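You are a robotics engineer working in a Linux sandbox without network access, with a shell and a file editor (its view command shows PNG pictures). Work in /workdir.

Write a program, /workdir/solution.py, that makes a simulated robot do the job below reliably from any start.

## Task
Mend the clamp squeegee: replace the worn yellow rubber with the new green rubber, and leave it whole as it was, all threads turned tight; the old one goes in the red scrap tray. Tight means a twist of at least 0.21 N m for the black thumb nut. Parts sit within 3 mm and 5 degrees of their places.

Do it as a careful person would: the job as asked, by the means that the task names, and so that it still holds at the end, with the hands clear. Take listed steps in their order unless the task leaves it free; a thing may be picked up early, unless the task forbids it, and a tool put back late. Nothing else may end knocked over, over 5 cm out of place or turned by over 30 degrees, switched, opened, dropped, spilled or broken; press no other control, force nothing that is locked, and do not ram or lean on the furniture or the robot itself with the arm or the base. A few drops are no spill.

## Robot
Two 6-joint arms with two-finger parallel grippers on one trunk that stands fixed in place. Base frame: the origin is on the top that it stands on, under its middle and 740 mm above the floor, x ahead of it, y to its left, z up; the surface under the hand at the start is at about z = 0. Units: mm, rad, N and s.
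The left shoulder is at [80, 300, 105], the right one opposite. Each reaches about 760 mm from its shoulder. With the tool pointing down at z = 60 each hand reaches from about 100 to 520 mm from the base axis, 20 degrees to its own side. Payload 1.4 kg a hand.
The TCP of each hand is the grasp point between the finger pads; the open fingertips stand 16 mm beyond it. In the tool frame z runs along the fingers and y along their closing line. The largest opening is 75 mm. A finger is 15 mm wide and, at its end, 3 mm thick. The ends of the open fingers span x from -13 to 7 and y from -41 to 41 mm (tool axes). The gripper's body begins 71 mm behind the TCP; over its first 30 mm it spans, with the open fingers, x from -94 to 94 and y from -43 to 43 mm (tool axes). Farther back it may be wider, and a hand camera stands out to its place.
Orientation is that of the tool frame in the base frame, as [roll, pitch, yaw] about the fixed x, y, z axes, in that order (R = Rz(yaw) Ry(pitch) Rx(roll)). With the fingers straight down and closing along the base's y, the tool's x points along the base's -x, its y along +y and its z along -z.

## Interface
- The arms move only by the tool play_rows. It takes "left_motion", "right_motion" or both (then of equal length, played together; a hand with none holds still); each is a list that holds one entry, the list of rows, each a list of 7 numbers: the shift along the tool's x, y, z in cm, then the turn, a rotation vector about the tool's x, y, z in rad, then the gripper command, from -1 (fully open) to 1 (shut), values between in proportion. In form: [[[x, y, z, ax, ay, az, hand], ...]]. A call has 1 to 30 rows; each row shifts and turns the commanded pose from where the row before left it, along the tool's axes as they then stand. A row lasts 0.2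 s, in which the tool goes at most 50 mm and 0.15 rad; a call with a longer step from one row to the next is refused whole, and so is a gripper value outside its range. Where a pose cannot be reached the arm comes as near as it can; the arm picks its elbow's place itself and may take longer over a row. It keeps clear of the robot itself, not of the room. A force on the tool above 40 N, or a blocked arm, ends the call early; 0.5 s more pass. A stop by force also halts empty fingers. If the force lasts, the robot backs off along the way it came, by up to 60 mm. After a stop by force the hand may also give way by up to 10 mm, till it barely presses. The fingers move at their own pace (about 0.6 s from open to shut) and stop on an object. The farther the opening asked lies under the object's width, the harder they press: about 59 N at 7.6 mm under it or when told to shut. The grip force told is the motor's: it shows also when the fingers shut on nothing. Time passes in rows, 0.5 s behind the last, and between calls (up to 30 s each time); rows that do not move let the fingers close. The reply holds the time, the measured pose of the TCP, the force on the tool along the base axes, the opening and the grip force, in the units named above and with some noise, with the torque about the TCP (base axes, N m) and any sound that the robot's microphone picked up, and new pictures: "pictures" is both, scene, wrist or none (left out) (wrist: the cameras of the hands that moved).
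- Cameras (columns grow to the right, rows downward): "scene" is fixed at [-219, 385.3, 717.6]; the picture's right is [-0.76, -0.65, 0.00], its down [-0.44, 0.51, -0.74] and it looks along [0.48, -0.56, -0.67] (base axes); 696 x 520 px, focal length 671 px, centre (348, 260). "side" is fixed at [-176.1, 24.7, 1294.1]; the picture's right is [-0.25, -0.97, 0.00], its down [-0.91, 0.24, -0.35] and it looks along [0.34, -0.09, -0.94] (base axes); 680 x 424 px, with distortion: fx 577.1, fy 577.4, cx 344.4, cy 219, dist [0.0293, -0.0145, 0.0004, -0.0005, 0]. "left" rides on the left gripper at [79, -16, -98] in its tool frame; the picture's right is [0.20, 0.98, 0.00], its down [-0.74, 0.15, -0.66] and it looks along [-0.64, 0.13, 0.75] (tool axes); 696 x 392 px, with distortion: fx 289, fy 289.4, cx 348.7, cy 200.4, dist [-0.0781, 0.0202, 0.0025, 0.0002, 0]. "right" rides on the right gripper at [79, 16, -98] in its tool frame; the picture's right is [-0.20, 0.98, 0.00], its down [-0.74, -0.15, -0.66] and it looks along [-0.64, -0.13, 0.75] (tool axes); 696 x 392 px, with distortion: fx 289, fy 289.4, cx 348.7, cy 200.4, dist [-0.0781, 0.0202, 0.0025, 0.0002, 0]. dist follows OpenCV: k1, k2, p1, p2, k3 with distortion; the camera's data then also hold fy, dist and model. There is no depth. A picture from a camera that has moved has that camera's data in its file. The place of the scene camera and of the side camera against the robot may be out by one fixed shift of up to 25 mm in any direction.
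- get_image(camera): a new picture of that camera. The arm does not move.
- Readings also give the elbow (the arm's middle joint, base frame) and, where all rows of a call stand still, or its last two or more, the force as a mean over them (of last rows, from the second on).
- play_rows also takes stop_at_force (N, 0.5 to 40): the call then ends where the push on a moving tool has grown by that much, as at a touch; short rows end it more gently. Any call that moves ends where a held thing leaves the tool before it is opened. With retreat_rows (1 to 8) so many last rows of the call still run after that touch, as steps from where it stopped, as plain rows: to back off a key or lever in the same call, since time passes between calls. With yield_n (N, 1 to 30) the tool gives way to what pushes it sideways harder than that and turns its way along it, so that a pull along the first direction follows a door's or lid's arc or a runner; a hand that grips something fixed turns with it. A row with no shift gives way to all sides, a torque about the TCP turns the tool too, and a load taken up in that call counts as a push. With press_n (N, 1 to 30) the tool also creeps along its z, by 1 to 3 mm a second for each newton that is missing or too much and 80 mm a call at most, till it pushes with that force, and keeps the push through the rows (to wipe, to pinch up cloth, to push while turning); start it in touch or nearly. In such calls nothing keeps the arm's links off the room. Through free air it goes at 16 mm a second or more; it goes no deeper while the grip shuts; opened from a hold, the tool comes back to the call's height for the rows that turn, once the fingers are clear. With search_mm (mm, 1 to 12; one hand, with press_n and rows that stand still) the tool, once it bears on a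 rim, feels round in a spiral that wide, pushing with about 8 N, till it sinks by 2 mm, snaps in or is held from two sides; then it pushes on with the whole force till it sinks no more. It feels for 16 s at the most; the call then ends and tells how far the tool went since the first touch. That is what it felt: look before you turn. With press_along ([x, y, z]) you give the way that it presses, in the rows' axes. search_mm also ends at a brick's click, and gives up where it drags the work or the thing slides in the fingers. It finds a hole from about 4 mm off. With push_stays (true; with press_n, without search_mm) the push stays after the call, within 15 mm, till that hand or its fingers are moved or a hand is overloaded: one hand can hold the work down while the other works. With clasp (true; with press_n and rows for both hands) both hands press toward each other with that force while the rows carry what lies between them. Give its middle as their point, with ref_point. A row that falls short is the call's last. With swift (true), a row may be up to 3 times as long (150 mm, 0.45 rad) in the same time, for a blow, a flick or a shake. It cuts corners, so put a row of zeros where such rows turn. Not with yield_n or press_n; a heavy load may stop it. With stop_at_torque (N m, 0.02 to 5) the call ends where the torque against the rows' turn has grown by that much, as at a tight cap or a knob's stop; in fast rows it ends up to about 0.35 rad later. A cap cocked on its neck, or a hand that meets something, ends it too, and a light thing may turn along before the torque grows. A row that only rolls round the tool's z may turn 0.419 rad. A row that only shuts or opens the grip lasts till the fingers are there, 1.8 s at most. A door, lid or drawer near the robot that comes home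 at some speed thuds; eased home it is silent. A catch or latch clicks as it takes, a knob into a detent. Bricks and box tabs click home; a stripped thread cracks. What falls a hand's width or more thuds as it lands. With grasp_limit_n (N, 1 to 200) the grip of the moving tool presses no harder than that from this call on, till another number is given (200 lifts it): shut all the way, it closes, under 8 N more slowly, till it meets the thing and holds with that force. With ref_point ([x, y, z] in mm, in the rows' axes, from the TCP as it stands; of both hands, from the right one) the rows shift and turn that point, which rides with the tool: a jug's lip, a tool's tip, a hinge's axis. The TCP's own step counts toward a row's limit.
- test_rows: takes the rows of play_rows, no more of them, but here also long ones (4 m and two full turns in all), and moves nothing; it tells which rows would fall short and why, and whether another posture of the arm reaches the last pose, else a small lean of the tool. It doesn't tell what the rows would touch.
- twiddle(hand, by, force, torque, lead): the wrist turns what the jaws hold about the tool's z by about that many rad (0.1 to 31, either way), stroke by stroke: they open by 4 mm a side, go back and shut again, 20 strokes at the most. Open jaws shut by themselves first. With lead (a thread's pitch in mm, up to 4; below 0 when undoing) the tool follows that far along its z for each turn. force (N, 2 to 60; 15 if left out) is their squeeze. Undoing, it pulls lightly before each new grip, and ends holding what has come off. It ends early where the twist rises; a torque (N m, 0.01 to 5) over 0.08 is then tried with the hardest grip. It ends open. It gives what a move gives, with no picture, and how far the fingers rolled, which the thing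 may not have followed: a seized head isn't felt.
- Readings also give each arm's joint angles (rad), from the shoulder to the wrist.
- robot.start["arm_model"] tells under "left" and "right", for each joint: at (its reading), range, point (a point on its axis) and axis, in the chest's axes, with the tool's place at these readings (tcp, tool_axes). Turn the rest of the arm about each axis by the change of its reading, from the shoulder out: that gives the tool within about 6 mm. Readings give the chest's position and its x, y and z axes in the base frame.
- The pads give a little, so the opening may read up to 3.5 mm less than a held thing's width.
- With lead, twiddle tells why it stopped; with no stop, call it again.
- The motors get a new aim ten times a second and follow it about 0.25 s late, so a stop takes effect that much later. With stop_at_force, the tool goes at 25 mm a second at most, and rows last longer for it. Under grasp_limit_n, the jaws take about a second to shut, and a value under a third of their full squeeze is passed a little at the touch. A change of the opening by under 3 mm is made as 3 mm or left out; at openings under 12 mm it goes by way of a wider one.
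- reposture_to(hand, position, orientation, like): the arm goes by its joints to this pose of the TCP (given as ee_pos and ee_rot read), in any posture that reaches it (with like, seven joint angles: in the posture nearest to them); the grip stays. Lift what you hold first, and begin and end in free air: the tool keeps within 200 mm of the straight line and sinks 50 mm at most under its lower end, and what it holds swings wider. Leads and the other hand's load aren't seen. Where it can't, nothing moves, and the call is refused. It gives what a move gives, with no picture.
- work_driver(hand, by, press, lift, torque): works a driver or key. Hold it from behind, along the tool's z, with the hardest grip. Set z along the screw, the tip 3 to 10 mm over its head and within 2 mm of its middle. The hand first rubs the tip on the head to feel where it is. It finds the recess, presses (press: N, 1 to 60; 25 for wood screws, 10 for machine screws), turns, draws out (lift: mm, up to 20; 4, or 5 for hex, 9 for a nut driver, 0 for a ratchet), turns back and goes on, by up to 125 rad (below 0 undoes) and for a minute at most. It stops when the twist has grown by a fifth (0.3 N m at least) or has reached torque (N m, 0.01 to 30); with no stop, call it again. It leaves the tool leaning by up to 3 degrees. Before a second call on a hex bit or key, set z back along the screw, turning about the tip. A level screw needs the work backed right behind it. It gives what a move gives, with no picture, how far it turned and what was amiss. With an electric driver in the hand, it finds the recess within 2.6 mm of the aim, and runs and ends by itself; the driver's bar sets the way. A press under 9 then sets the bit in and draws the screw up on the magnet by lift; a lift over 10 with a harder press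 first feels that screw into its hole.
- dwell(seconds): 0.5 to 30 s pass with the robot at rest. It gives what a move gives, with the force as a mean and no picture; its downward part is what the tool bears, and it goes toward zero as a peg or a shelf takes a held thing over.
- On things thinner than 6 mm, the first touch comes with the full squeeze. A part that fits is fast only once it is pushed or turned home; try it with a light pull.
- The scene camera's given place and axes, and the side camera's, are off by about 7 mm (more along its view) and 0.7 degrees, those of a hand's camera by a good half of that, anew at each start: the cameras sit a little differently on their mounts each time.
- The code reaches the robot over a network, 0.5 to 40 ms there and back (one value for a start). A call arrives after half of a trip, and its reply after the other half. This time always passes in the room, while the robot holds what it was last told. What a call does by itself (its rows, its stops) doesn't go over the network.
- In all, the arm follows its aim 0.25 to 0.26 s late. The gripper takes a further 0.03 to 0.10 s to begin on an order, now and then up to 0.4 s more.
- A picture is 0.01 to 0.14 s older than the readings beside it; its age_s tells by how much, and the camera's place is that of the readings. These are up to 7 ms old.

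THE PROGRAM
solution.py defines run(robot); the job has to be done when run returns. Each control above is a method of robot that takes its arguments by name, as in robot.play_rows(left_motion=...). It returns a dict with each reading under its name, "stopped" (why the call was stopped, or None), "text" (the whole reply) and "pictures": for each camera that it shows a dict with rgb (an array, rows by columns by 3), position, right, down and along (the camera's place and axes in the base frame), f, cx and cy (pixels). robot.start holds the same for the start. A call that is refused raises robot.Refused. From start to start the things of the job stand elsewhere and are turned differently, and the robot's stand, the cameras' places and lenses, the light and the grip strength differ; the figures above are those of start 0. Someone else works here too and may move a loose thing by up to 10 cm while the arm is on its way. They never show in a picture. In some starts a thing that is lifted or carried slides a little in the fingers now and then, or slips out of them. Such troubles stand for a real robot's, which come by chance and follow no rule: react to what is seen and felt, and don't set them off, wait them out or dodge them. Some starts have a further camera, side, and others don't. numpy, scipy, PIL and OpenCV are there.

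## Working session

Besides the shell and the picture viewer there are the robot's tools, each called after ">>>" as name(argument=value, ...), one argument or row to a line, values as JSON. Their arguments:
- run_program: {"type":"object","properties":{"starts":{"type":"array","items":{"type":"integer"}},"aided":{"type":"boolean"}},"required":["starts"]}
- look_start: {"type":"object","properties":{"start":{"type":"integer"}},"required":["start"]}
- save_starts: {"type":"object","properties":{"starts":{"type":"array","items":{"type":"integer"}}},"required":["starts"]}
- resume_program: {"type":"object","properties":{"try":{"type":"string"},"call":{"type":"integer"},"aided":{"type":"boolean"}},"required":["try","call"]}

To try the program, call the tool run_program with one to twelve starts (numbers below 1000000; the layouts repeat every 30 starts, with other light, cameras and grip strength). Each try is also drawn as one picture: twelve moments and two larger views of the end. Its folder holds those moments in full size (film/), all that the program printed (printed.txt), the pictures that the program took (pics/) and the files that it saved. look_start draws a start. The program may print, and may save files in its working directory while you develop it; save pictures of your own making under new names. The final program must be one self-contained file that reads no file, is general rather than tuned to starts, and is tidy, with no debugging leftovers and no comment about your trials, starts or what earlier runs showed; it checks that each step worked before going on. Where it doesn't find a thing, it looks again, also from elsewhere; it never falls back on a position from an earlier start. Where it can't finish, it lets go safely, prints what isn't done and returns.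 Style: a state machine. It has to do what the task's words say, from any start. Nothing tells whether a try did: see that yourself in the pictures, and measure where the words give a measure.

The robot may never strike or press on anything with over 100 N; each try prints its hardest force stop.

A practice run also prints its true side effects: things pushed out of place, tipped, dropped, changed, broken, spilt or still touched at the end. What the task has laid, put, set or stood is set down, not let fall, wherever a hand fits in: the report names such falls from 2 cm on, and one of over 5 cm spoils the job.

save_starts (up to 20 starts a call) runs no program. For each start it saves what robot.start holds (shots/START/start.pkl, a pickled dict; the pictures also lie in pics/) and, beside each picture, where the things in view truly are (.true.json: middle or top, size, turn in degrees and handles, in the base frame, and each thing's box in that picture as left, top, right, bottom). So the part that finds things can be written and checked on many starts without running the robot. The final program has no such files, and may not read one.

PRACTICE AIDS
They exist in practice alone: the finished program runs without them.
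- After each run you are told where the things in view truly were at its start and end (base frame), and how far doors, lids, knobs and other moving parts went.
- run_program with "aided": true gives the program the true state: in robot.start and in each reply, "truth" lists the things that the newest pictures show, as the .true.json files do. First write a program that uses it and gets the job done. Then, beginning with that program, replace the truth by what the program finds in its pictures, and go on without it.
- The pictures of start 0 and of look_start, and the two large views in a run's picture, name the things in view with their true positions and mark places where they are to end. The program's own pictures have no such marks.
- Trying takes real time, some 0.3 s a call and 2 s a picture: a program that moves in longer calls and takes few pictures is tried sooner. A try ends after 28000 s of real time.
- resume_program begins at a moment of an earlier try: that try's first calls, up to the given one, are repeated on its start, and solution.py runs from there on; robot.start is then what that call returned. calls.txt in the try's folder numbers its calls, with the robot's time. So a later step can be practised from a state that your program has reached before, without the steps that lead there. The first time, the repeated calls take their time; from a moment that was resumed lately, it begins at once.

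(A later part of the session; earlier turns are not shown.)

```bash
cd /workdir/dev; wc -l src/*; cat src/a_geom.py src/c_things.py
```

```text
   90 src/a_geom.py
  179 src/b_vision.py
  185 src/c_things.py
  250 src/d_arm.py
  230 src/e_scene.py
  279 src/f_handling.py
  342 src/g_job.py
 1555 total
"""Mend the clamp squeegee: swap its worn yellow rubber for the new green one.

All places are kept in the board's frame: the origin lies on the table top, under the middle
between the two studs; x points to the handle's grip, y along the studs, z up (mm, rad).
The hand cameras tie the arms to that frame by fitting the parts' outlines to their pictures.
"""
from collections import namedtuple
from enum import Enum
from itertools import product

import cv2
import numpy as np
from scipy import ndimage
from scipy.linalg import block_diag
from scipy.spatial import ConvexHull
from scipy.spatial.transform import Rotation

DEG = np.pi / 180


class Setback(Exception):
    """A step did not work out; `thing` is what has to be looked for before it is tried again."""

    def __init__(self, trouble, thing=None):
        super().__init__(f'the {thing.name} {trouble}' if thing else trouble)
        self.thing = thing


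# ---------------------------------------------------------------- rigid transforms

def rigid(position, rotation):
    pose = np.eye(4)
    pose[:3, :3], pose[:3, 3] = rotation, position
    return pose


def from_twist(twist):
    return rigid(twist[:3], cv2.Rodrigues(np.array(twist[3:], float))[0])


def to_twist(pose):
    return np.r_[pose[:3, 3], Rotation.from_matrix(pose[:3, :3]).as_rotvec()]


def at(x=0.0, y=0.0, z=0.0, yaw=0.0):
    return from_twist([x, y, z, 0, 0, yaw])


def leaned(angle):
    """A turn that tips the z axis toward x."""
    return from_twist([0, 0, 0, 0, angle, 0])


def inv(pose):
    return rigid(-pose[:3, :3].T @ pose[:3, 3], pose[:3, :3].T)


def apply(pose, points):
    return np.asarray(points) @ pose[:3, :3].T + pose[:3, 3]


def yaw_of(pose):
    return np.arctan2(pose[1, 0] - pose[0, 1], pose[0, 0] + pose[1, 1])


def tilt_of(pose):
    return np.arccos(np.clip(pose[2, 2], -1, 1))


def tipped(pose):
    """How far its z axis is tipped toward x; upside down counts as tipped that way."""
    return wrap(np.arctan2(pose[0, 2], pose[2, 2]) - 1) + 1


def raised(pose, height):
    """The pose, lifted to that height if it is lower."""
    return at(z=max(0.0, height - pose[2, 3])) @ pose


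def wrap(angle):
    return (angle + np.pi) % (2 * np.pi) - np.pi


def norm(vectors):
    return np.linalg.norm(vectors, axis=-1)


DOWN = np.diag([-1.0, 1.0, -1.0, 1.0])   # the tool pointing down, its camera looking along +x



# ---------------------------------------------------------------- the things of the job

BOARD_TOP, PLATE_TOP, RUBBER_TOP, BAR_TOP, STUD_TOP = 9.0, 17.0, 26.0, 38.0, 46.0
BOARD_SIZE = (-160, 120, -370, 370)
TRAY_FLOOR = 4.0
STUDS = (-60.0, 60.0)
HARDEST = 200            # as a limit on the squeeze: none
LEANS = (-0.83, 0.56)    # how far the hand can lean over the board, toward its camera and away from it
ENOUGH_POINTS = 24       # of an outline, to judge it by
FAIR, GOOD = 0.36, 0.7   # shares of an outline that a picture bears out


def shares(kinds, fitting):
    """For each kind of outline that shows, the share of its points that fit."""
    return {kind: fitting[kinds == kind].mean() for kind in set(kinds) if np.sum(kinds == kind) >= 8}


class Thing:
    """A rigid thing: its shapes, and its `marks` (a material and a face each) to find it by from afar."""
    postures = [at()]   # the ways it may lie under a mark

    def __init__(self, name, pose, marks, shapes):
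        self.name, self.pose, self.marks, self.shapes = name, pose, marks, shapes
        self.corners = np.vstack([shape.vertices for shape in shapes])
        self.holder = None   # while an arm holds it, `pose` is given in that arm's tool frame
        self.match = 0.0     # how well the last picture bore out its outline, from 0 to 1
        self.lost = False    # whether it was missed where it should have shown
        self.doubt = self.spread(1, 0, 0, 0.4)

    @property
    def seen(self):
        return self.match > FAIR

    def place(self):
        return self.holder.tool() @ self.pose if self.holder else self.pose

    def bottom(self):
        return apply(self.place(), self.corners)[:, 2].min()

    def spread(self, xy, z, tilt, yaw):
        """A covariance of its pose, from deviations along the board's axes in mm and degrees."""
        axes = np.kron(np.eye(2), self.place()[:3, :3])
        return axes.T @ np.diag(np.square([xy, xy, z, tilt * DEG, tilt * DEG, yaw * DEG]) + 1e-10) @ axes

    def unsettle(self, *deviations):
        self.doubt = self.doubt + self.spread(*deviations)

    def judge(self, points, kinds, fitting):
        """Its ends or holes have to fit as well as its sides, or a shift along it would pass unnoticed."""
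        fits = shares(np.where(abs(points[:, 1]) > self.corners[:, 1].max() - 4, 'end', kinds), fitting)
        along = [fits[kind] for kind in ('end', 'hole') if kind in fits] or [GOOD]
        return min(fits.get('side', 0), 0.7 * max(along) + 0.3 * min(along))


class Board(Thing):
    def __init__(self):
        face = rectangle(*BOARD_SIZE, BOARD_TOP)
        cleats = [box(x0, x1, side * y0, side * y1, BOARD_TOP, 15) for side in (-1, 1)
                  for x0, x1, y0, y1 in ((-26.5, -16.5, 65, 95), (35, 85, 101.5, 111.5))]
        rests = [box(x - 4, x + 4, 305, 345, BOARD_TOP, PLATE_TOP) for x in (-60, 20)]
        super().__init__('board', at(), [('wood', face)],
                         [Shape(face, 'wood', 'mat', 0.4), *map(Shape, cleats + rests)])

    def spread(self, *deviations):
        """The board is the frame of all places, so there is no doubt about its own."""
        return super().spread(0, 0, 0, 0)

    def judge(self, points, kinds, fitting):
        return fitting.mean()


class Handle(Thing):
    def __init__(self):
        studs = [Shape(cylinder(0, y, PLATE_TOP, STUD_TOP, 2.8)) for y in STUDS]
        super().__init__('handle', at(), [('brown', rectangle(49, 90, -100, 100, 35))], [
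            Shape(box(48.7, 89.6, -99.7, 99.7, 18.5, 38.4, 6.6), 'brown', '~brown', 1.2),
            Shape(rectangle(-15, 90, -100, 100, PLATE_TOP - 0.2), 'metal', '~metal'),
            Shape(box(-15, 90, -100, 100, BOARD_TOP, PLATE_TOP)), Shape(box(50, 91, -99, 99, 16, 25)), *studs])

    def judge(self, points, kinds, fitting):
        """Its ends melt into the cleats that hold it."""
        return fitting.mean()


class Tray(Thing):
    def __init__(self):
        walls = [box(*extent, 0, 21.5) for side in (-1, 1)
                 for extent in ((side * 50, side * 54, -122, 122), (-52, 52, side * 120, side * 124))]
        super().__init__('scrap tray', at(-20, -270, BOARD_TOP, -np.pi / 2),
                         [('red', rectangle(-55, 55, -125, 125, 16))],
                         [Shape(box(-55.2, 55.2, -125.3, 125.3, 0, 22, 3.4), 'red', '~red', 1.4, hollow=True),
                          Shape(box(-52, 52, -122, 122, 1, TRAY_FLOOR)), *map(Shape, walls)])


class Part(Thing):
    """A thing to pick up; its origin is on its underside, in the middle between its holes.

    `grasp` is the tool's pose on it for fitting it, `width` the opening that the fingers then read,
    and `parking` where it is laid aside if there is room.
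    """
    holes = [(0, y, 0) for y in STUDS]
    stud = 0.0   # where along the handle its origin belongs
    squeeze = HARDEST

    def grasps(self):
        """The ways to hold it as it lies, each with how far it falls short of the best."""
        return [(abs(y) / 15 + yaw / 9, at(y=y) @ self.grasp @ at(yaw=yaw))
                for y in range(-45, 46, 15) for yaw in (0, np.pi)]

    def can_be_fitted_with(self, grasp):
        return np.allclose(grasp, self.grasp)

    def squash(self, opening):
        """Take the shape that it has between fingers this far apart."""


class Rubber(Part):
    postures = [at(), at(-20, yaw=np.pi)]
    grasp, width, squeeze = at(-10, -5, 16.5, np.pi / 2) @ DOWN, 48.5, 20
    parking = at(-100, 145, BOARD_TOP)

    def __init__(self, name, pose, colour):
        self.colour = colour
        self.squash(np.inf)
        super().__init__(name, pose, [(colour, rectangle(-35, 15, -100, 100, 9))], self.shapes)

    def squash(self, opening):
        half = np.clip(opening + 0.15, 46, 50) / 2
        self.shapes = [Shape(box(-10 - half, -10 + half, -100, 100, 0, 9), self.colour, '~' + self.colour),
                       *[Shape(circle(0, y, 9, 3.75), 'any', self.colour, 0.8, 'hole') for y in STUDS]]


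class Bar(Part):
    grasp, width = at(0, -5, 17.5, np.pi / 2) @ DOWN, 27.4
    parking = at(-20, -165, BOARD_TOP, -np.pi / 2)

    def __init__(self):
        face = rectangle(-14, 14, -100, 100, 11.8)
        holes = [Shape(circle(0, y, 11.9, 3.7), 'any', 'metal', kind='hole') for y in STUDS]
        super().__init__('clamp bar', at(z=RUBBER_TOP), [('metal', face)],
                         [Shape(box(-14, 14, -100, 100, 0, 12)), Shape(face, 'metal'), *holes])


class Nut(Part):
    """A knurled disc on a narrow hub. It may lie upright, upside down or on its rim."""
    MIDDLE = at(z=10.2)   # of the disc
    holes = [(0, 0, 0)]
    grasp, width = at(-3.5, 0, 18.5) @ DOWN, 26.8

    def __init__(self, name, stud):
        marks = [(material, circle(0, 0, 12, 15)) for material in ('~wood', 'black')]
        super().__init__(name, at(0, stud, BAR_TOP), marks, [
            Shape(cylinder(0, 0, 4.7, 15.7, 13.7), 'any', 'lighter', 1.2),
            Shape(cylinder(0, 0, 0.2, 4.7, 7), 'any', 'lighter', 1.2, 'hub'),
            Shape(circle(0, 0, 15.9, 13.5), 'dark', noise=0.8),
            Shape(circle(0, 0, 4.6, 13.5)[::-1], 'dark', noise=0.8),
            Shape(circle(0, 0, 16, 3.15), 'any', 'lighter', kind='hole'),
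            Shape(circle(0, 0, 0, 4.0)[::-1], 'any', 'dark', 0.8, 'hole')])
        self.stud, self.parking = stud, at(-70, stud / 2 - 15, BOARD_TOP)
        self.postures = [at(), at(z=16) @ leaned(np.pi)] + [
            at(z=13.9, yaw=yaw) @ leaned(np.pi / 2) @ inv(self.MIDDLE) for yaw in np.arange(10) * np.pi / 5]

    def judge(self, points, kinds, fitting):
        """Part of a nut's rim may melt into its shadow, but its hole or its hub always shows."""
        fits = shares(kinds, fitting)
        if 'hole' in fits:
            return min(fits['hole'], fitting.mean() + 0.1)
        return min(fits.get('hub', 0), fitting.mean())

    def grasps(self):
        """Grips across the rim. One that leans the way the nut is tipped leaves more room to right it."""
        middle, axis, choices = (self.pose @ self.MIDDLE)[:3, 3], self.pose[:3, 2], []
        for yaw in np.arctan2(axis[1], axis[0]) + np.arange(0, 360, 180 if norm(axis[:2]) > 0.25 else 15) * DEG:
            for lean in (-0.35, 0, 0.3, LEANS[1]):
                lean_to_right = lean - tipped(at(yaw=-yaw) @ self.pose)
                left_over = abs(np.clip(lean_to_right, *LEANS) - lean_to_right)
                hold = at(*middle, yaw) @ leaned(lean) @ inv(self.MIDDLE) @ self.grasp
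                choices += [(20 * left_over + 9 * abs(lean) + rise / 2, inv(self.pose) @ at(z=rise) @ hold)
                            for rise in (0, 2, 4, 6)]
        return choices

    def can_be_fitted_with(self, grasp):
        return tilt_of(grasp @ DOWN) < 8 * DEG
```

```bash
cd /workdir/dev; cat src/d_arm.py
```

```text
# ---------------------------------------------------------------- the arms

class Chain:
    """The joints of one arm, as the robot describes them."""

    def __init__(self, model, chest):
        self.used = [i for i, axis in enumerate(model['axis']) if norm(axis) > 0.5]
        self.home = np.array(model['at'])[self.used]
        self.low, self.high = np.array(model['range'])[self.used].T + [[0.03], [-0.03]]
        self.points = apply(chest, np.array(model['point'])[self.used])
        axes = np.array(model['axis'])[self.used] @ chest[:3, :3].T
        self.axes = axes / norm(axes)[:, None]
        tool_axes = Rotation.from_matrix(np.array(model['tool_axes']).T).as_matrix()
        self.tool = chest @ rigid(model['tcp'], tool_axes)

    def forward(self, joints, with_jacobian=False):
        pose, axes, points = np.eye(4), [], []
        for axis, point, turn in zip(self.axes, self.points, joints - self.home):
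            axes.append(pose[:3, :3] @ axis)
            points.append(apply(pose, point))
            rotation = cv2.Rodrigues(axis * turn)[0]
            pose = pose @ rigid(point - rotation @ point, rotation)
        pose = pose @ self.tool
        if with_jacobian:
            return pose, np.c_[np.cross(axes, pose[:3, 3] - np.array(points)), axes].T
        return pose

    def inverse(self, goal, joints, offsets=0.0):
        """Joint readings for a pose; at a joint's limit the tool leans rather than miss the place."""
        weight = np.array([1, 1, 1, 40, 40, 40])
        for _ in range(40):
            pose, jacobian = self.forward(joints + offsets, True)
            turn = Rotation.from_matrix(goal[:3, :3] @ pose[:3, :3].T).as_rotvec()
            error = np.r_[goal[:3, 3] - pose[:3, 3], turn] * weight
            free = np.ones(6, bool)
            for _ in range(2):
                part = jacobian * weight[:, None] * free
                step = np.linalg.solve(part.T @ part + 4 * np.eye(6), part.T @ error)
                free = ~(((joints <= self.low) & (step < 0)) | ((joints >= self.high) & (step > 0)))
            joints = np.clip(joints + step / max(1, abs(step).max() / 0.25), self.low, self.high)
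            if abs(step).max() < 2e-5:
                break
        return joints


# The outline of the finger on the tool's +y side, y counted from its pad.
FINGER = np.array([[-43.1, 1.66, -27.35], [-7.1, -0.19, 13.56], [4.59, 0.32, 15.41],
                   [5.75, 2.74, 14.96], [5.95, 7.5, -12.71], [6.12, 25.0, -55.0]])
FINGER_ROOT = np.array([[7.0, 27.0, -58.0], [7.0, 28.0, -75.0], [-60.0, 0.0, -75.0]])
FULL_OPENING = 75.0
SHIVER = np.array([1, 1, -1, 1, 1, 1])


def fingers(points, opening):
    """Points of one finger, placed on both."""
    return [(points + [0, opening / 2, 0]) * [1, side, 1] for side in (-1, 1)]


def hand_points(opening):
    """Points on the edges of the fingers and on the camera, which are what may run into things."""
    edge = np.vstack([[-92, 0, -52], FINGER[0], [-11, 0, 16], [6, 0, 16], FINGER[3:]])
    camera = [(x, y, z) for x, z in ((88, -93), (102, -107)) for y in range(-30, 31, 10)]
    return np.vstack([*fingers(np.vstack(np.linspace(edge[:-1], edge[1:], 10)), opening), camera])


class Arm:
    """One arm: where its tool truly is on the board, and how to bring it somewhere else.

    `errors` holds the six joints' offsets from their readings, then the board's x, y, z and yaw
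    in the base frame. `lag` is how far each joint's command is ahead of the joint by friction.
    """
    ERROR_START = np.r_[np.full(6, 2.5 * DEG), 20, 20, 1.5, 2 * DEG]
    ERROR_DRIFT = np.r_[np.array([0.2, 0.1, 0.1, 0.12, 0.15, 0.1]) * DEG, 0.1, 0.1, 0.1, 0]

    def __init__(self, robot, side):
        self.robot, self.side = robot, side
        start = robot.start
        self.chain = Chain(start['arm_model'][side], rigid(start['chest position'], np.array(start['chest axes']).T))
        self.assume_board(at())
        self.friction = np.array([0.25, 0.55, 0.47, 0.3, 0.32, 0.38]) * DEG
        self.lag, self.unsure = np.zeros(6), 30.0
        self.opening = FULL_OPENING
        self.note(start)
        self.command = self.plan = self.rest = self.sighted_at = self.joints
        self.load = None
        self.mount = inv(self.chain.forward(self.joints)) @ View(start['pictures'][side]).told_pose

    def note(self, reply):
        """Take in the readings of a reply."""
        def reading(name):
            return np.array(reply[f'{self.side}_{name}'])
        pose = rigid(reading('ee_pos'), Rotation.from_euler('xyz', reading('ee_rot')).as_matrix())
        self.joints = self.chain.inverse(pose, reading('joint angles')[self.chain.used])
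        self.width, self.force, self.twist = float(reading('grip_width')), reading('ft_force'), reading('moment')[2]
        self.reply = reply
        return reply

    def tool(self, errors=None, joints=None):
        errors = self.errors if errors is None else errors
        joints = self.joints if joints is None else joints
        return inv(at(*errors[6:])) @ self.chain.forward(joints + errors[:6])

    def joints_for(self, pose, near):
        return self.chain.inverse(at(*self.errors[6:]) @ pose, near, self.errors[:6])

    def aim(self):
        return self.tool(joints=self.plan)

    def assume_board(self, pose):
        self.errors = np.r_[np.zeros(6), pose[:3, 3], yaw_of(pose)]
        self.doubt = np.diag(self.ERROR_START ** 2)

    def grown_doubt(self):
        """The covariance of `errors`, which grows with the way gone since the last picture."""
        way = norm((self.joints - self.sighted_at) * [1, 1, 1, 1, 1, 0.3])
        return self.doubt + np.diag(np.square(self.ERROR_DRIFT * (0.7 + min(way, 2))))

    def is_out(self):
        return abs(self.plan - self.rest).max() > 0.15

    def grips(self):
        return abs(self.width - self.load.width) < 4.5

    def foot(self):
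        return apply(inv(at(*self.errors[6:])), self.chain.points[0] * [1, 1, 0])

    def bearing(self, pose):
        """The direction on the board from the arm's foot to a place: the middle of the wrist's range."""
        way = pose[:3, 3] - self.foot()
        return np.arctan2(way[1], way[0])

    def heading(self, pose):
        """A tool pose's yaw, counted so that it does not jump within the wrist's range."""
        return self.bearing(pose) + wrap(yaw_of(pose @ DOWN) - self.bearing(pose))

    def between(self, start, goal, step, turn):
        """Tool poses on the straight way from `start` to `goal`, at most that far apart."""
        ends = [np.r_[pose[:3, 3], self.heading(pose), to_twist(at(yaw=-self.heading(pose)) @ pose @ DOWN)[3:]]
                for pose in (start, goal)]
        way = ends[1] - ends[0]
        count = int(np.ceil(max(1, norm(way[:3]) / step, norm(way[3:]) / turn)))
        return [at(*row[:4]) @ from_twist([0, 0, 0, *row[4:]]) @ DOWN for row in np.linspace(*ends, count + 1)[1:]]

    def reaches(self, pose):
        near = np.r_[self.bearing(pose) + self.errors[9], self.rest[1:]]
        miss = to_twist(inv(pose) @ self.tool(joints=self.joints_for(pose, near)))
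        return bool(norm(miss[:3]) < 3 and norm(miss[3:]) < 6 * DEG)

    def view(self):
        """The hand camera's picture, with the fingers masked."""
        if self.side not in self.reply['pictures']:
            self.reply = dict(self.reply, pictures=self.robot.get_image(camera=self.side)['pictures'])
        view = View(self.reply['pictures'][self.side])
        body = np.array([[7, -70, -68], [7, 0, -68], [7, 70, -68], [7, 70, -95], [7, -70, -95]])
        for outline in [*fingers(np.vstack([FINGER, FINGER_ROOT]), self.width), body]:
            corners = view.project(apply(inv(self.mount), outline)).round().astype(np.int32)
            cv2.fillPoly(view.hidden, [corners], 255)
        view.hidden = cv2.dilate(view.hidden, np.ones((5, 5), np.uint8))
        return view

    def calibrate_mount(self):
        """Find how the camera sits on the hand from the outline of the fingers."""
        view = self.view()
        view.hidden[:] = 0
        counts = [20, 5, 2, 10, 20]
        piece = np.repeat(np.arange(5), counts)
        share = np.concatenate([np.arange(1, n + 1) / (n + 1) for n in counts])[:, None]
        points, ahead = [np.vstack(fingers(FINGER[piece] + part * np.diff(FINGER, axis=0)[piece], self.width))
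                         for part in (share, share + 0.01)]
        sides = np.repeat([-1, 1], len(piece))[:, None]
        scale = np.array([3, 3, 3, 0.003, 0.003, 0.003])
        told = inv(self.chain.forward(self.joints)) @ view.told_pose

        def pixels(shift, which=points):
            return view.project(apply(inv(told @ from_twist(shift * scale)), which))

        shift = np.zeros(6)
        for window in (28, 16, 8, 4, 3):
            along = pixels(shift, ahead) - pixels(shift)
            normals = along[:, ::-1] * [1, -1] * sides / norm(along)[:, None]
            offsets, quality, _ = view.find_edges(pixels(shift), normals, 'black', '~black', window)
            found = pixels(shift) + offsets[:, None] * normals
            for _ in range(4):
                misses = ((pixels(shift) - found) * normals).sum(1)
                slopes = np.array([((pixels(shift + 1e-3 * unit) - pixels(shift)) * normals).sum(1) * 1e3
                                   for unit in np.eye(6)])
                weighted = slopes * 2 * (quality > 0.3) / (1 + (4 * misses / window) ** 2) ** 2
                shift = shift - np.linalg.solve(weighted @ slopes.T + np.eye(6), weighted @ misses + shift)
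        self.mount = told @ from_twist(shift * scale)
        return np.mean((quality > 0.3) & (abs(misses) < 0.8))

    def play(self, commands, opening=None, rest=1, look=False, **options):
        """Send the joints through `commands`; returns why the robot stopped early, if it did."""
        self.opening = self.opening if opening is None else opening
        grip = float(np.clip(1 - 2 * self.opening / FULL_OPENING, -1, 1))
        poses = [self.chain.forward(self.command)]
        for last, joints in zip([self.command, *commands], commands):
            twist = to_twist(inv(poses[-1]) @ self.chain.forward(joints)) / (3 if options.get('swift') else 1)
            count = 1 + int(max(norm(twist[:3]) / 46, norm(twist[3:]) / 0.14))
            poses += map(self.chain.forward, np.linspace(last, joints, count + 1)[1:])
        steps = [to_twist(inv(a) @ b) for a, b in zip(poses, poses[1:])] + [np.zeros(6)] * rest
        rows = [[*(step * [.1, .1, .1, 1, 1, 1]).tolist(), grip] for step in steps]
        self.command = commands[-1] if len(commands) else self.command
        for first in range(0, len(rows), 30):
            pictures = 'wrist' if look and first + 30 >= len(rows) else 'none'
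            motion = {f'{self.side}_motion': [rows[first:first + 30]]}
            if self.note(self.robot.play_rows(**motion, pictures=pictures, **options))['stopped']:
                break
        return self.reply['stopped']

    def route(self, goals, step, turn):
        """Commands along straight lines through the goals, ahead by what friction holds back."""
        commands = []
        for start, goal in zip([self.aim(), *goals], goals):
            for pose in self.between(start, goal, step, turn):
                joints = self.joints_for(pose, self.plan)
                self.lag = np.clip(self.lag + 3 * (joints - self.plan), -self.friction, self.friction)
                self.plan = joints
                commands.append(joints + self.lag)
        return commands

    def resync(self, scatter=6.0):
        """In free air, learn from where the joints came to rest where the command stands."""
        share = self.unsure / (self.unsure + scatter)
        self.plan = self.plan + share * (self.joints - self.plan)
        self.command = self.plan + self.lag
        self.unsure *= 1 - share

    def move(self, *goals, step=25.0, turn=0.11, settle=False, free=True, **options):
        """Go through the goals. To settle, a fading shiver then frees the joints of their friction."""
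        before = self.plan
        commands = self.route(goals, step, turn)
        self.unsure += 0.2 + 15 * np.sum((self.plan - before)[:5] ** 2)
        if settle:
            commands += [self.plan + (-1) ** k * size * self.friction * SHIVER
                         for k, size in enumerate(np.linspace(2.6, 0, 10))]
            self.lag = np.zeros(6)
        stopped = self.play(commands, **options)
        if stopped:   # the robot's command now stands where the joints do
            self.command = self.plan = self.joints
            self.lag, self.unsure = np.zeros(6), 100.0
            if 'stop_at_torque' not in options:
                raise Setback(f'the {self.side} arm {stopped}')
        elif free:
            self.resync(1.0 if settle else 6.0)
        return stopped

    def grip(self, opening, **options):
        self.move(opening=opening, free=False, **options)
```

```bash
cd /workdir/dev; cat src/f_handling.py
```

```text
# ---------------------------------------------------------------- looking, picking up, setting down

GAPE = 16.0           # how much wider than a part the fingers open
CLEAR_HEIGHT = 80.0   # at this height the fingertips pass over everything on the board
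SEARCH_AREA = (-300, 140, -460, 460)
OUTLOOKS = {'right': [at(-45, 0, 125, 0.5), at(-70, -190, 130, 0.0), at(-110, 60, 135, 1.0), at(-120, -60, 140, 1.6)],
            'left': [at(-75, 210, 125, -1.1), at(-60, 240, 125, -0.2), at(-40, 310, 120, -1.2)]}


class Bench(Scene):
    """The two arms at the board, with the skills that all steps share."""

    def __init__(self, robot):
        super().__init__()
        self.robot = robot
        self.arms = self.right, self.left = Arm(robot, 'right'), Arm(robot, 'left')
        self.blocked = []   # places where a part would not come to rest

    # ------------------------------------------------------------ the empty hand

    def use(self, arm):
        """Have the other arm out of the way."""
        self.withdraw(self.left if arm is self.right else self.right)

    def withdraw(self, arm):
        if arm.is_out():
            self.travel(arm, arm.tool(joints=arm.rest))

    def travel(self, arm, goal, **options):
        """Bring the empty hand over a place, clear of everything on the way."""
        here = arm.aim()
        way_up = [raised(here, CLEAR_HEIGHT)] * 2 if here[2, 3] < CLEAR_HEIGHT - 4 else []
        arm.move(*way_up, raised(goal, CLEAR_HEIGHT), **options)

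    # ------------------------------------------------------------ looking

    def look(self, arm):
        """Bring the arm's and the things' places up to date from the hand camera."""
        view = arm.view()
        for thing in self.things:
            if thing.holder:
                thing.unsettle(0.7, 0.7, 1, 0.5)
            elif thing.seen:
                thing.unsettle(0.15, 0, 0, 0.08)
        max((Fit(self, arm, view, windows) for windows in (NARROW, WIDE)), key=Fit.merit).accept()
        return view

    def find_board(self, arm):
        """Tie an arm to the board: roughly by the colours, then closely by the outlines."""
        marks = [(material, apply(thing.pose, face)) for thing in (self.board, self.handle, self.tray, self.old, self.new)
                 for material, face in thing.marks]
        for number, outlook in enumerate(OUTLOOKS[arm.side][:3] * 2):
            views = [View(picture) for camera, picture in self.robot.start['pictures'].items()
                     if number % 2 or camera in ('left', 'right')]
            rough = spot([(view, view.told_pose) for view in views], marks, (100, 550, -400, 400),
                         np.arange(-45, 46, 3) * DEG, 6.0)
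            if not rough:
                continue
            arm.assume_board(rough[0])
            arm.move(outlook @ DOWN, opening=FULL_OPENING, look=True)
            if arm.calibrate_mount() < 0.55:
                continue
            view = arm.view()
            for shift in spot([(view, arm.tool() @ arm.mount)], marks, (-70, 70, -70, 70), np.arange(-10, 11) * DEG, 3.0):
                arm.assume_board(rough[0] @ shift)
            fit = Fit(self, arm, view, WIDEST)
            if fit.matches[self.board] > 0.55 and min(fit.matches[self.handle], fit.matches[self.old]) > FAIR:
                return fit.accept()
        raise Setback(f'the {arm.side} hand does not see the squeegee on its board')

    def search(self, arm, view, thing):
        """Look for a thing all over the hand camera's picture."""
        is_nut, camera = isinstance(thing, Nut), arm.tool() @ arm.mount
        yaws = [0] if is_nut else yaw_of(thing.pose) + np.arange(-90, 90, 3) * DEG
        tried = [(nut.place() @ nut.MIDDLE, 20) for nut in self.nuts if is_nut and nut is not thing and not nut.lost]
        guesses = [thing.pose]
        for height, mark in product((BOARD_TOP, BAR_TOP), thing.marks):
            for place in spot([(view, at(z=-height) @ camera)], [mark], SEARCH_AREA, yaws, 3.0, count=4):
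                if all(norm((place - other)[:2, 3]) > radius for other, radius in tried):
                    tried.append((place, 5))
                    floor = self.floor(thing, apply(place, np.array(mark[1]) * 0.4), 1)
                    floor = min(floor, STUD_TOP - 3) if isinstance(thing, Part) else thing.pose[2, 3]
                    guesses += [at(z=floor) @ place @ posture for posture in thing.postures]
        self.try_poses(arm, view, thing, guesses, (6, 2, 1, 15) if is_nut else (6, 5, 4, 3))

    def find(self, thing):
        """Make sure where a thing is, from above its last place and then from one outlook after the other."""
        x, y, _ = last = thing.pose[:3, 3]
        for arm in sorted(self.arms, key=lambda arm: norm(arm.foot() - last)):
            self.use(arm)
            above = at(np.clip(x, -110, -20), y, 125, arm.bearing(thing.pose))
            outlooks = [above] * arm.reaches(above @ DOWN) + OUTLOOKS[arm.side]
            for outlook in sorted(outlooks, key=lambda pose: norm(pose[:3, 3] - last)):
                self.travel(arm, outlook @ DOWN, opening=FULL_OPENING, look=True)
                view = self.look(arm)
                if thing.match < GOOD:
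                    self.search(arm, view, thing)
                if thing.match > GOOD:
                    return

    def make_sure_of(self, thing):
        thing.lost = True
        self.find(thing)
        if thing.lost:
            raise Setback('is nowhere to be seen', thing)

    def track(self, arm, thing):
        """Take a look with an eye on one thing; tells whether it shows about where it was."""
        if arm.load and not arm.grips():
            raise Setback('is not in the fingers', arm.load)
        (self.handle if thing in self.riders() else thing).unsettle(0.8, 0, 0, 0.4)
        view = self.look(arm)
        if thing.match < GOOD and thing.holder:
            slides = [at(x) for x in (0, -7, 7, -16, 16, -26, 26)] + [leaned(turn) for turn in (-0.2, 0.2, -0.45, 0.45)]
            self.try_poses(arm, view, thing, [slide @ thing.pose for slide in slides], (3, 3, 5, 2))
        elif thing.match < GOOD:
            self.try_poses(arm, view, thing, [thing.pose], (3, 0.3, 0.2, 3))
        return thing.seen

    def watch(self, arm, thing):
        if not self.track(arm, thing):
            raise Setback('is not where it was', thing)

    def align(self, arm, thing, goal, tolerance):
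        """Move and look in turns until the tool stands at `goal()`, which follows the thing."""
        for _ in range(5):
            arm.move(goal(), step=8, settle=True, look=True)
            self.watch(arm, thing)
            miss = (arm.tool() - goal())[:3, 3]
            if max(norm(miss[:2]), abs(miss[2]) / 2, 60 * abs(yaw_of(arm.tool() @ inv(goal())))) < tolerance:
                return

    def squeegee_rises(self, arm):
        """Whether the hand camera shows the handle off the board."""
        doubt = self.handle.doubt
        self.handle.unsettle(0, 3, 2.5, 0)
        fit = max((Fit(self, arm, arm.view(), windows) for windows in (NARROW, WIDE)), key=Fit.merit)
        self.handle.doubt = doubt
        return apply(fit.poses(fit.change)[self.handle], Part.holes)[:, 2].max() > 3.5

    # ------------------------------------------------------------ picking up

    def grasp_for(self, arm, part, goal):
        """The best way for the arm to hold the part both where it lies and at its goal, if there is one."""
        costs, grasps = map(np.array, zip(*part.grasps()))
        tools, hand = part.pose @ grasps, hand_points(part.width + GAPE)
        points = np.array([apply(tool, hand) for tool in tools])
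        room = np.minimum(self.room(part, points), points[..., 2].min(1) - min(part.bottom(), BOARD_TOP))
        costs += 2 * np.maximum(0, 2 - room) + [0.1 * abs(arm.heading(tool) - arm.bearing(tool)) for tool in tools]
        for grasp in grasps[np.argsort(costs)]:
            if arm.reaches(part.pose @ grasp) and (isinstance(part, Nut) or arm.reaches(goal @ grasp)):
                return grasp
        return None

    def pick(self, arm, part, grasp):
        """Grip a part where it lies."""
        self.use(arm)
        self.travel(arm, part.pose @ grasp, opening=part.width + GAPE, look=True)
        self.watch(arm, part)
        self.align(arm, part, lambda: at(z=22) @ part.pose @ grasp, 2.5)
        self.align(arm, part, lambda: part.pose @ grasp, 1.3)
        arm.grip(0, look=True, grasp_limit_n=part.squeeze)
        self.take(arm, part)
        self.watch(arm, part)

    def fetch(self, part, goal):
        """Pick a part up with an arm that can bring it to the goal."""
        for arm in self.arms:
            grasp = self.grasp_for(arm, part, goal)
            if grasp is not None:
                self.pick(arm, part, grasp)
                return arm
        raise Setback('is out of reach', part)

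    def take(self, arm, part):
        part.pose, part.holder, arm.load = inv(arm.tool()) @ part.pose, arm, part
        part.unsettle(1, 0.5, 1, 1)
        part.squash(arm.width)
        arm.unsure += 10
        self.jostle()

    def lift(self, arm, height):
        """Draw the held part straight up until all of it is above that height."""
        part, start, from_studs = arm.load, arm.aim(), self.on_studs(arm.load)
        for _ in range(4):
            if part.bottom() >= height:
                return arm.resync()
            arm.move(at(z=height - part.bottom() + 5) @ raised(arm.aim(), arm.tool()[2, 3]), step=3, free=False, look=True)
            self.track(arm, part)
            if from_studs and self.squeegee_rises(arm):
                arm.move(start, step=3, free=False)
                raise Setback('takes the handle along', part)
        raise Setback('does not come up', part)

    # ------------------------------------------------------------ setting down

    def carry(self, arm, goal):
        """Carry the held part to above its goal, never higher than what lies beneath calls for."""
        part = arm.load
        self.lift(arm, self.floor(part, apply(part.place(), part.corners), 8) + 3)
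        tools = [arm.aim(), *arm.between(arm.aim(), goal @ inv(part.pose), 10, 0.08)]
        bodies = [apply(tool @ part.pose, part.corners) for tool in tools]
        least = STUD_TOP if max(tilt_of(tool @ DOWN) for tool in tools) > 0.25 else RUBBER_TOP - 4
        floors = ndimage.maximum_filter1d([max(least, self.floor(part, body, 8)) for body in bodies], 3)
        heights = (floors - 10 * abs(np.subtract.outer(*[np.arange(len(floors))] * 2))).max(axis=1) + 9
        arm.move(*[at(z=height - body[:, 2].min()) @ tool for height, body, tool in zip(heights, bodies, tools)], look=True)
        self.track(arm, part)

    def set_down(self, arm, goal):
        """Lower the held part until it rests at its goal, and let go."""
        part = arm.load
        tool, body = goal @ inv(part.pose), apply(goal, part.corners)
        arm.move(at(z=7) @ tool, step=6, free=False)
        for press in (3, 7):
            arm.move(at(z=-press) @ tool, step=2.5, free=False, look=True)
            self.track(arm, part)
            if (apply(part.place(), part.corners) - body)[:, 2].mean() < 2.5:
                return self.release(arm, body[:, 2].min())
        self.blocked.append(goal)
        raise Setback('does not come to rest', part)

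    def unload(self, arm):
        part = arm.load
        part.pose, part.holder, arm.load = part.place(), None, None
        part.doubt, part.lost = part.spread(1.5, 0, 0, 1), True
        part.squash(np.inf)
        arm.unsure += 10
        self.jostle()
        return part

    def release(self, arm, height):
        """Open, rise, and see how the part has come to lie on a floor of that height."""
        part = self.unload(arm)
        part.pose = at(*part.pose[:2, 3], height, yaw_of(part.pose))
        part.doubt = part.spread(1.5, 0, 0, 1)
        if self.on_studs(part):
            part.pose, part.doubt = self.handle.pose @ at(0, part.stud, height), part.spread(0.4, 0, 0, 0.3)
        arm.grip(part.width + GAPE)
        self.travel(arm, at(*arm.aim()[:3, 3], arm.heading(arm.aim())) @ DOWN, step=10, look=True)
        self.look(arm)
        if part.match < GOOD:
            self.make_sure_of(part)

    def righted(self, arm, place):
        """The pose on that place in which the held nut stands as nearly upright as the hand can set it."""
        nut, hand = arm.load, hand_points(arm.load.width + GAPE)
        lean = np.clip(-tipped(DOWN @ nut.pose), *LEANS)
        yaws = arm.bearing(place) + np.linspace(-1.9, 1.9, 21)
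        for yaw in yaws[np.argsort(0.1 * abs(yaws - yaws.mean()) + abs(lean * np.cos(yaws)))]:
            pose = at(yaw=yaw) @ leaned(lean) @ DOWN @ nut.pose
            foot = np.r_[(pose @ nut.MIDDLE)[:2, 3], apply(pose, nut.corners)[:, 2].min()]
            tool = at(*place[:3, 3] - foot) @ pose @ inv(nut.pose)
            if arm.reaches(tool) and self.room(nut, apply(tool, hand)) > 5:
                return tool @ nut.pose
        self.blocked.append(place)
        raise Setback('cannot be set down there', nut)

    def free_place(self, part, wanted):
        """The place on the board nearest to the wanted one with room round it for the fingers."""
        low, high = np.reshape(BOARD_SIZE, (2, 2)).T
        for shift in sorted(product(range(-90, 91, 15), range(-150, 151, 15)), key=norm):
            place = at(*shift) @ wanted
            body = apply(place, part.corners)
            if (((body[:, :2] > low + 8) & (body[:, :2] < high - 8)).all() and self.floor(part, body, 18) < BOARD_TOP + 1
                    and all(norm((place - other)[:2, 3]) > 40 for other in self.blocked)
                    and 150 < norm(self.right.foot() - place[:3, 3]) < 420):
                return place
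        raise Setback(f'there is no room for the {part.name}')

    def park(self, part):
        """Lay a part on a free place of the board."""
        place = self.free_place(part, part.parking)
        arm = part.holder or self.fetch(part, place)
        goal = self.righted(arm, place) if isinstance(part, Nut) else place
        self.carry(arm, goal)
        self.set_down(arm, goal)
        self.blocked.clear()
```

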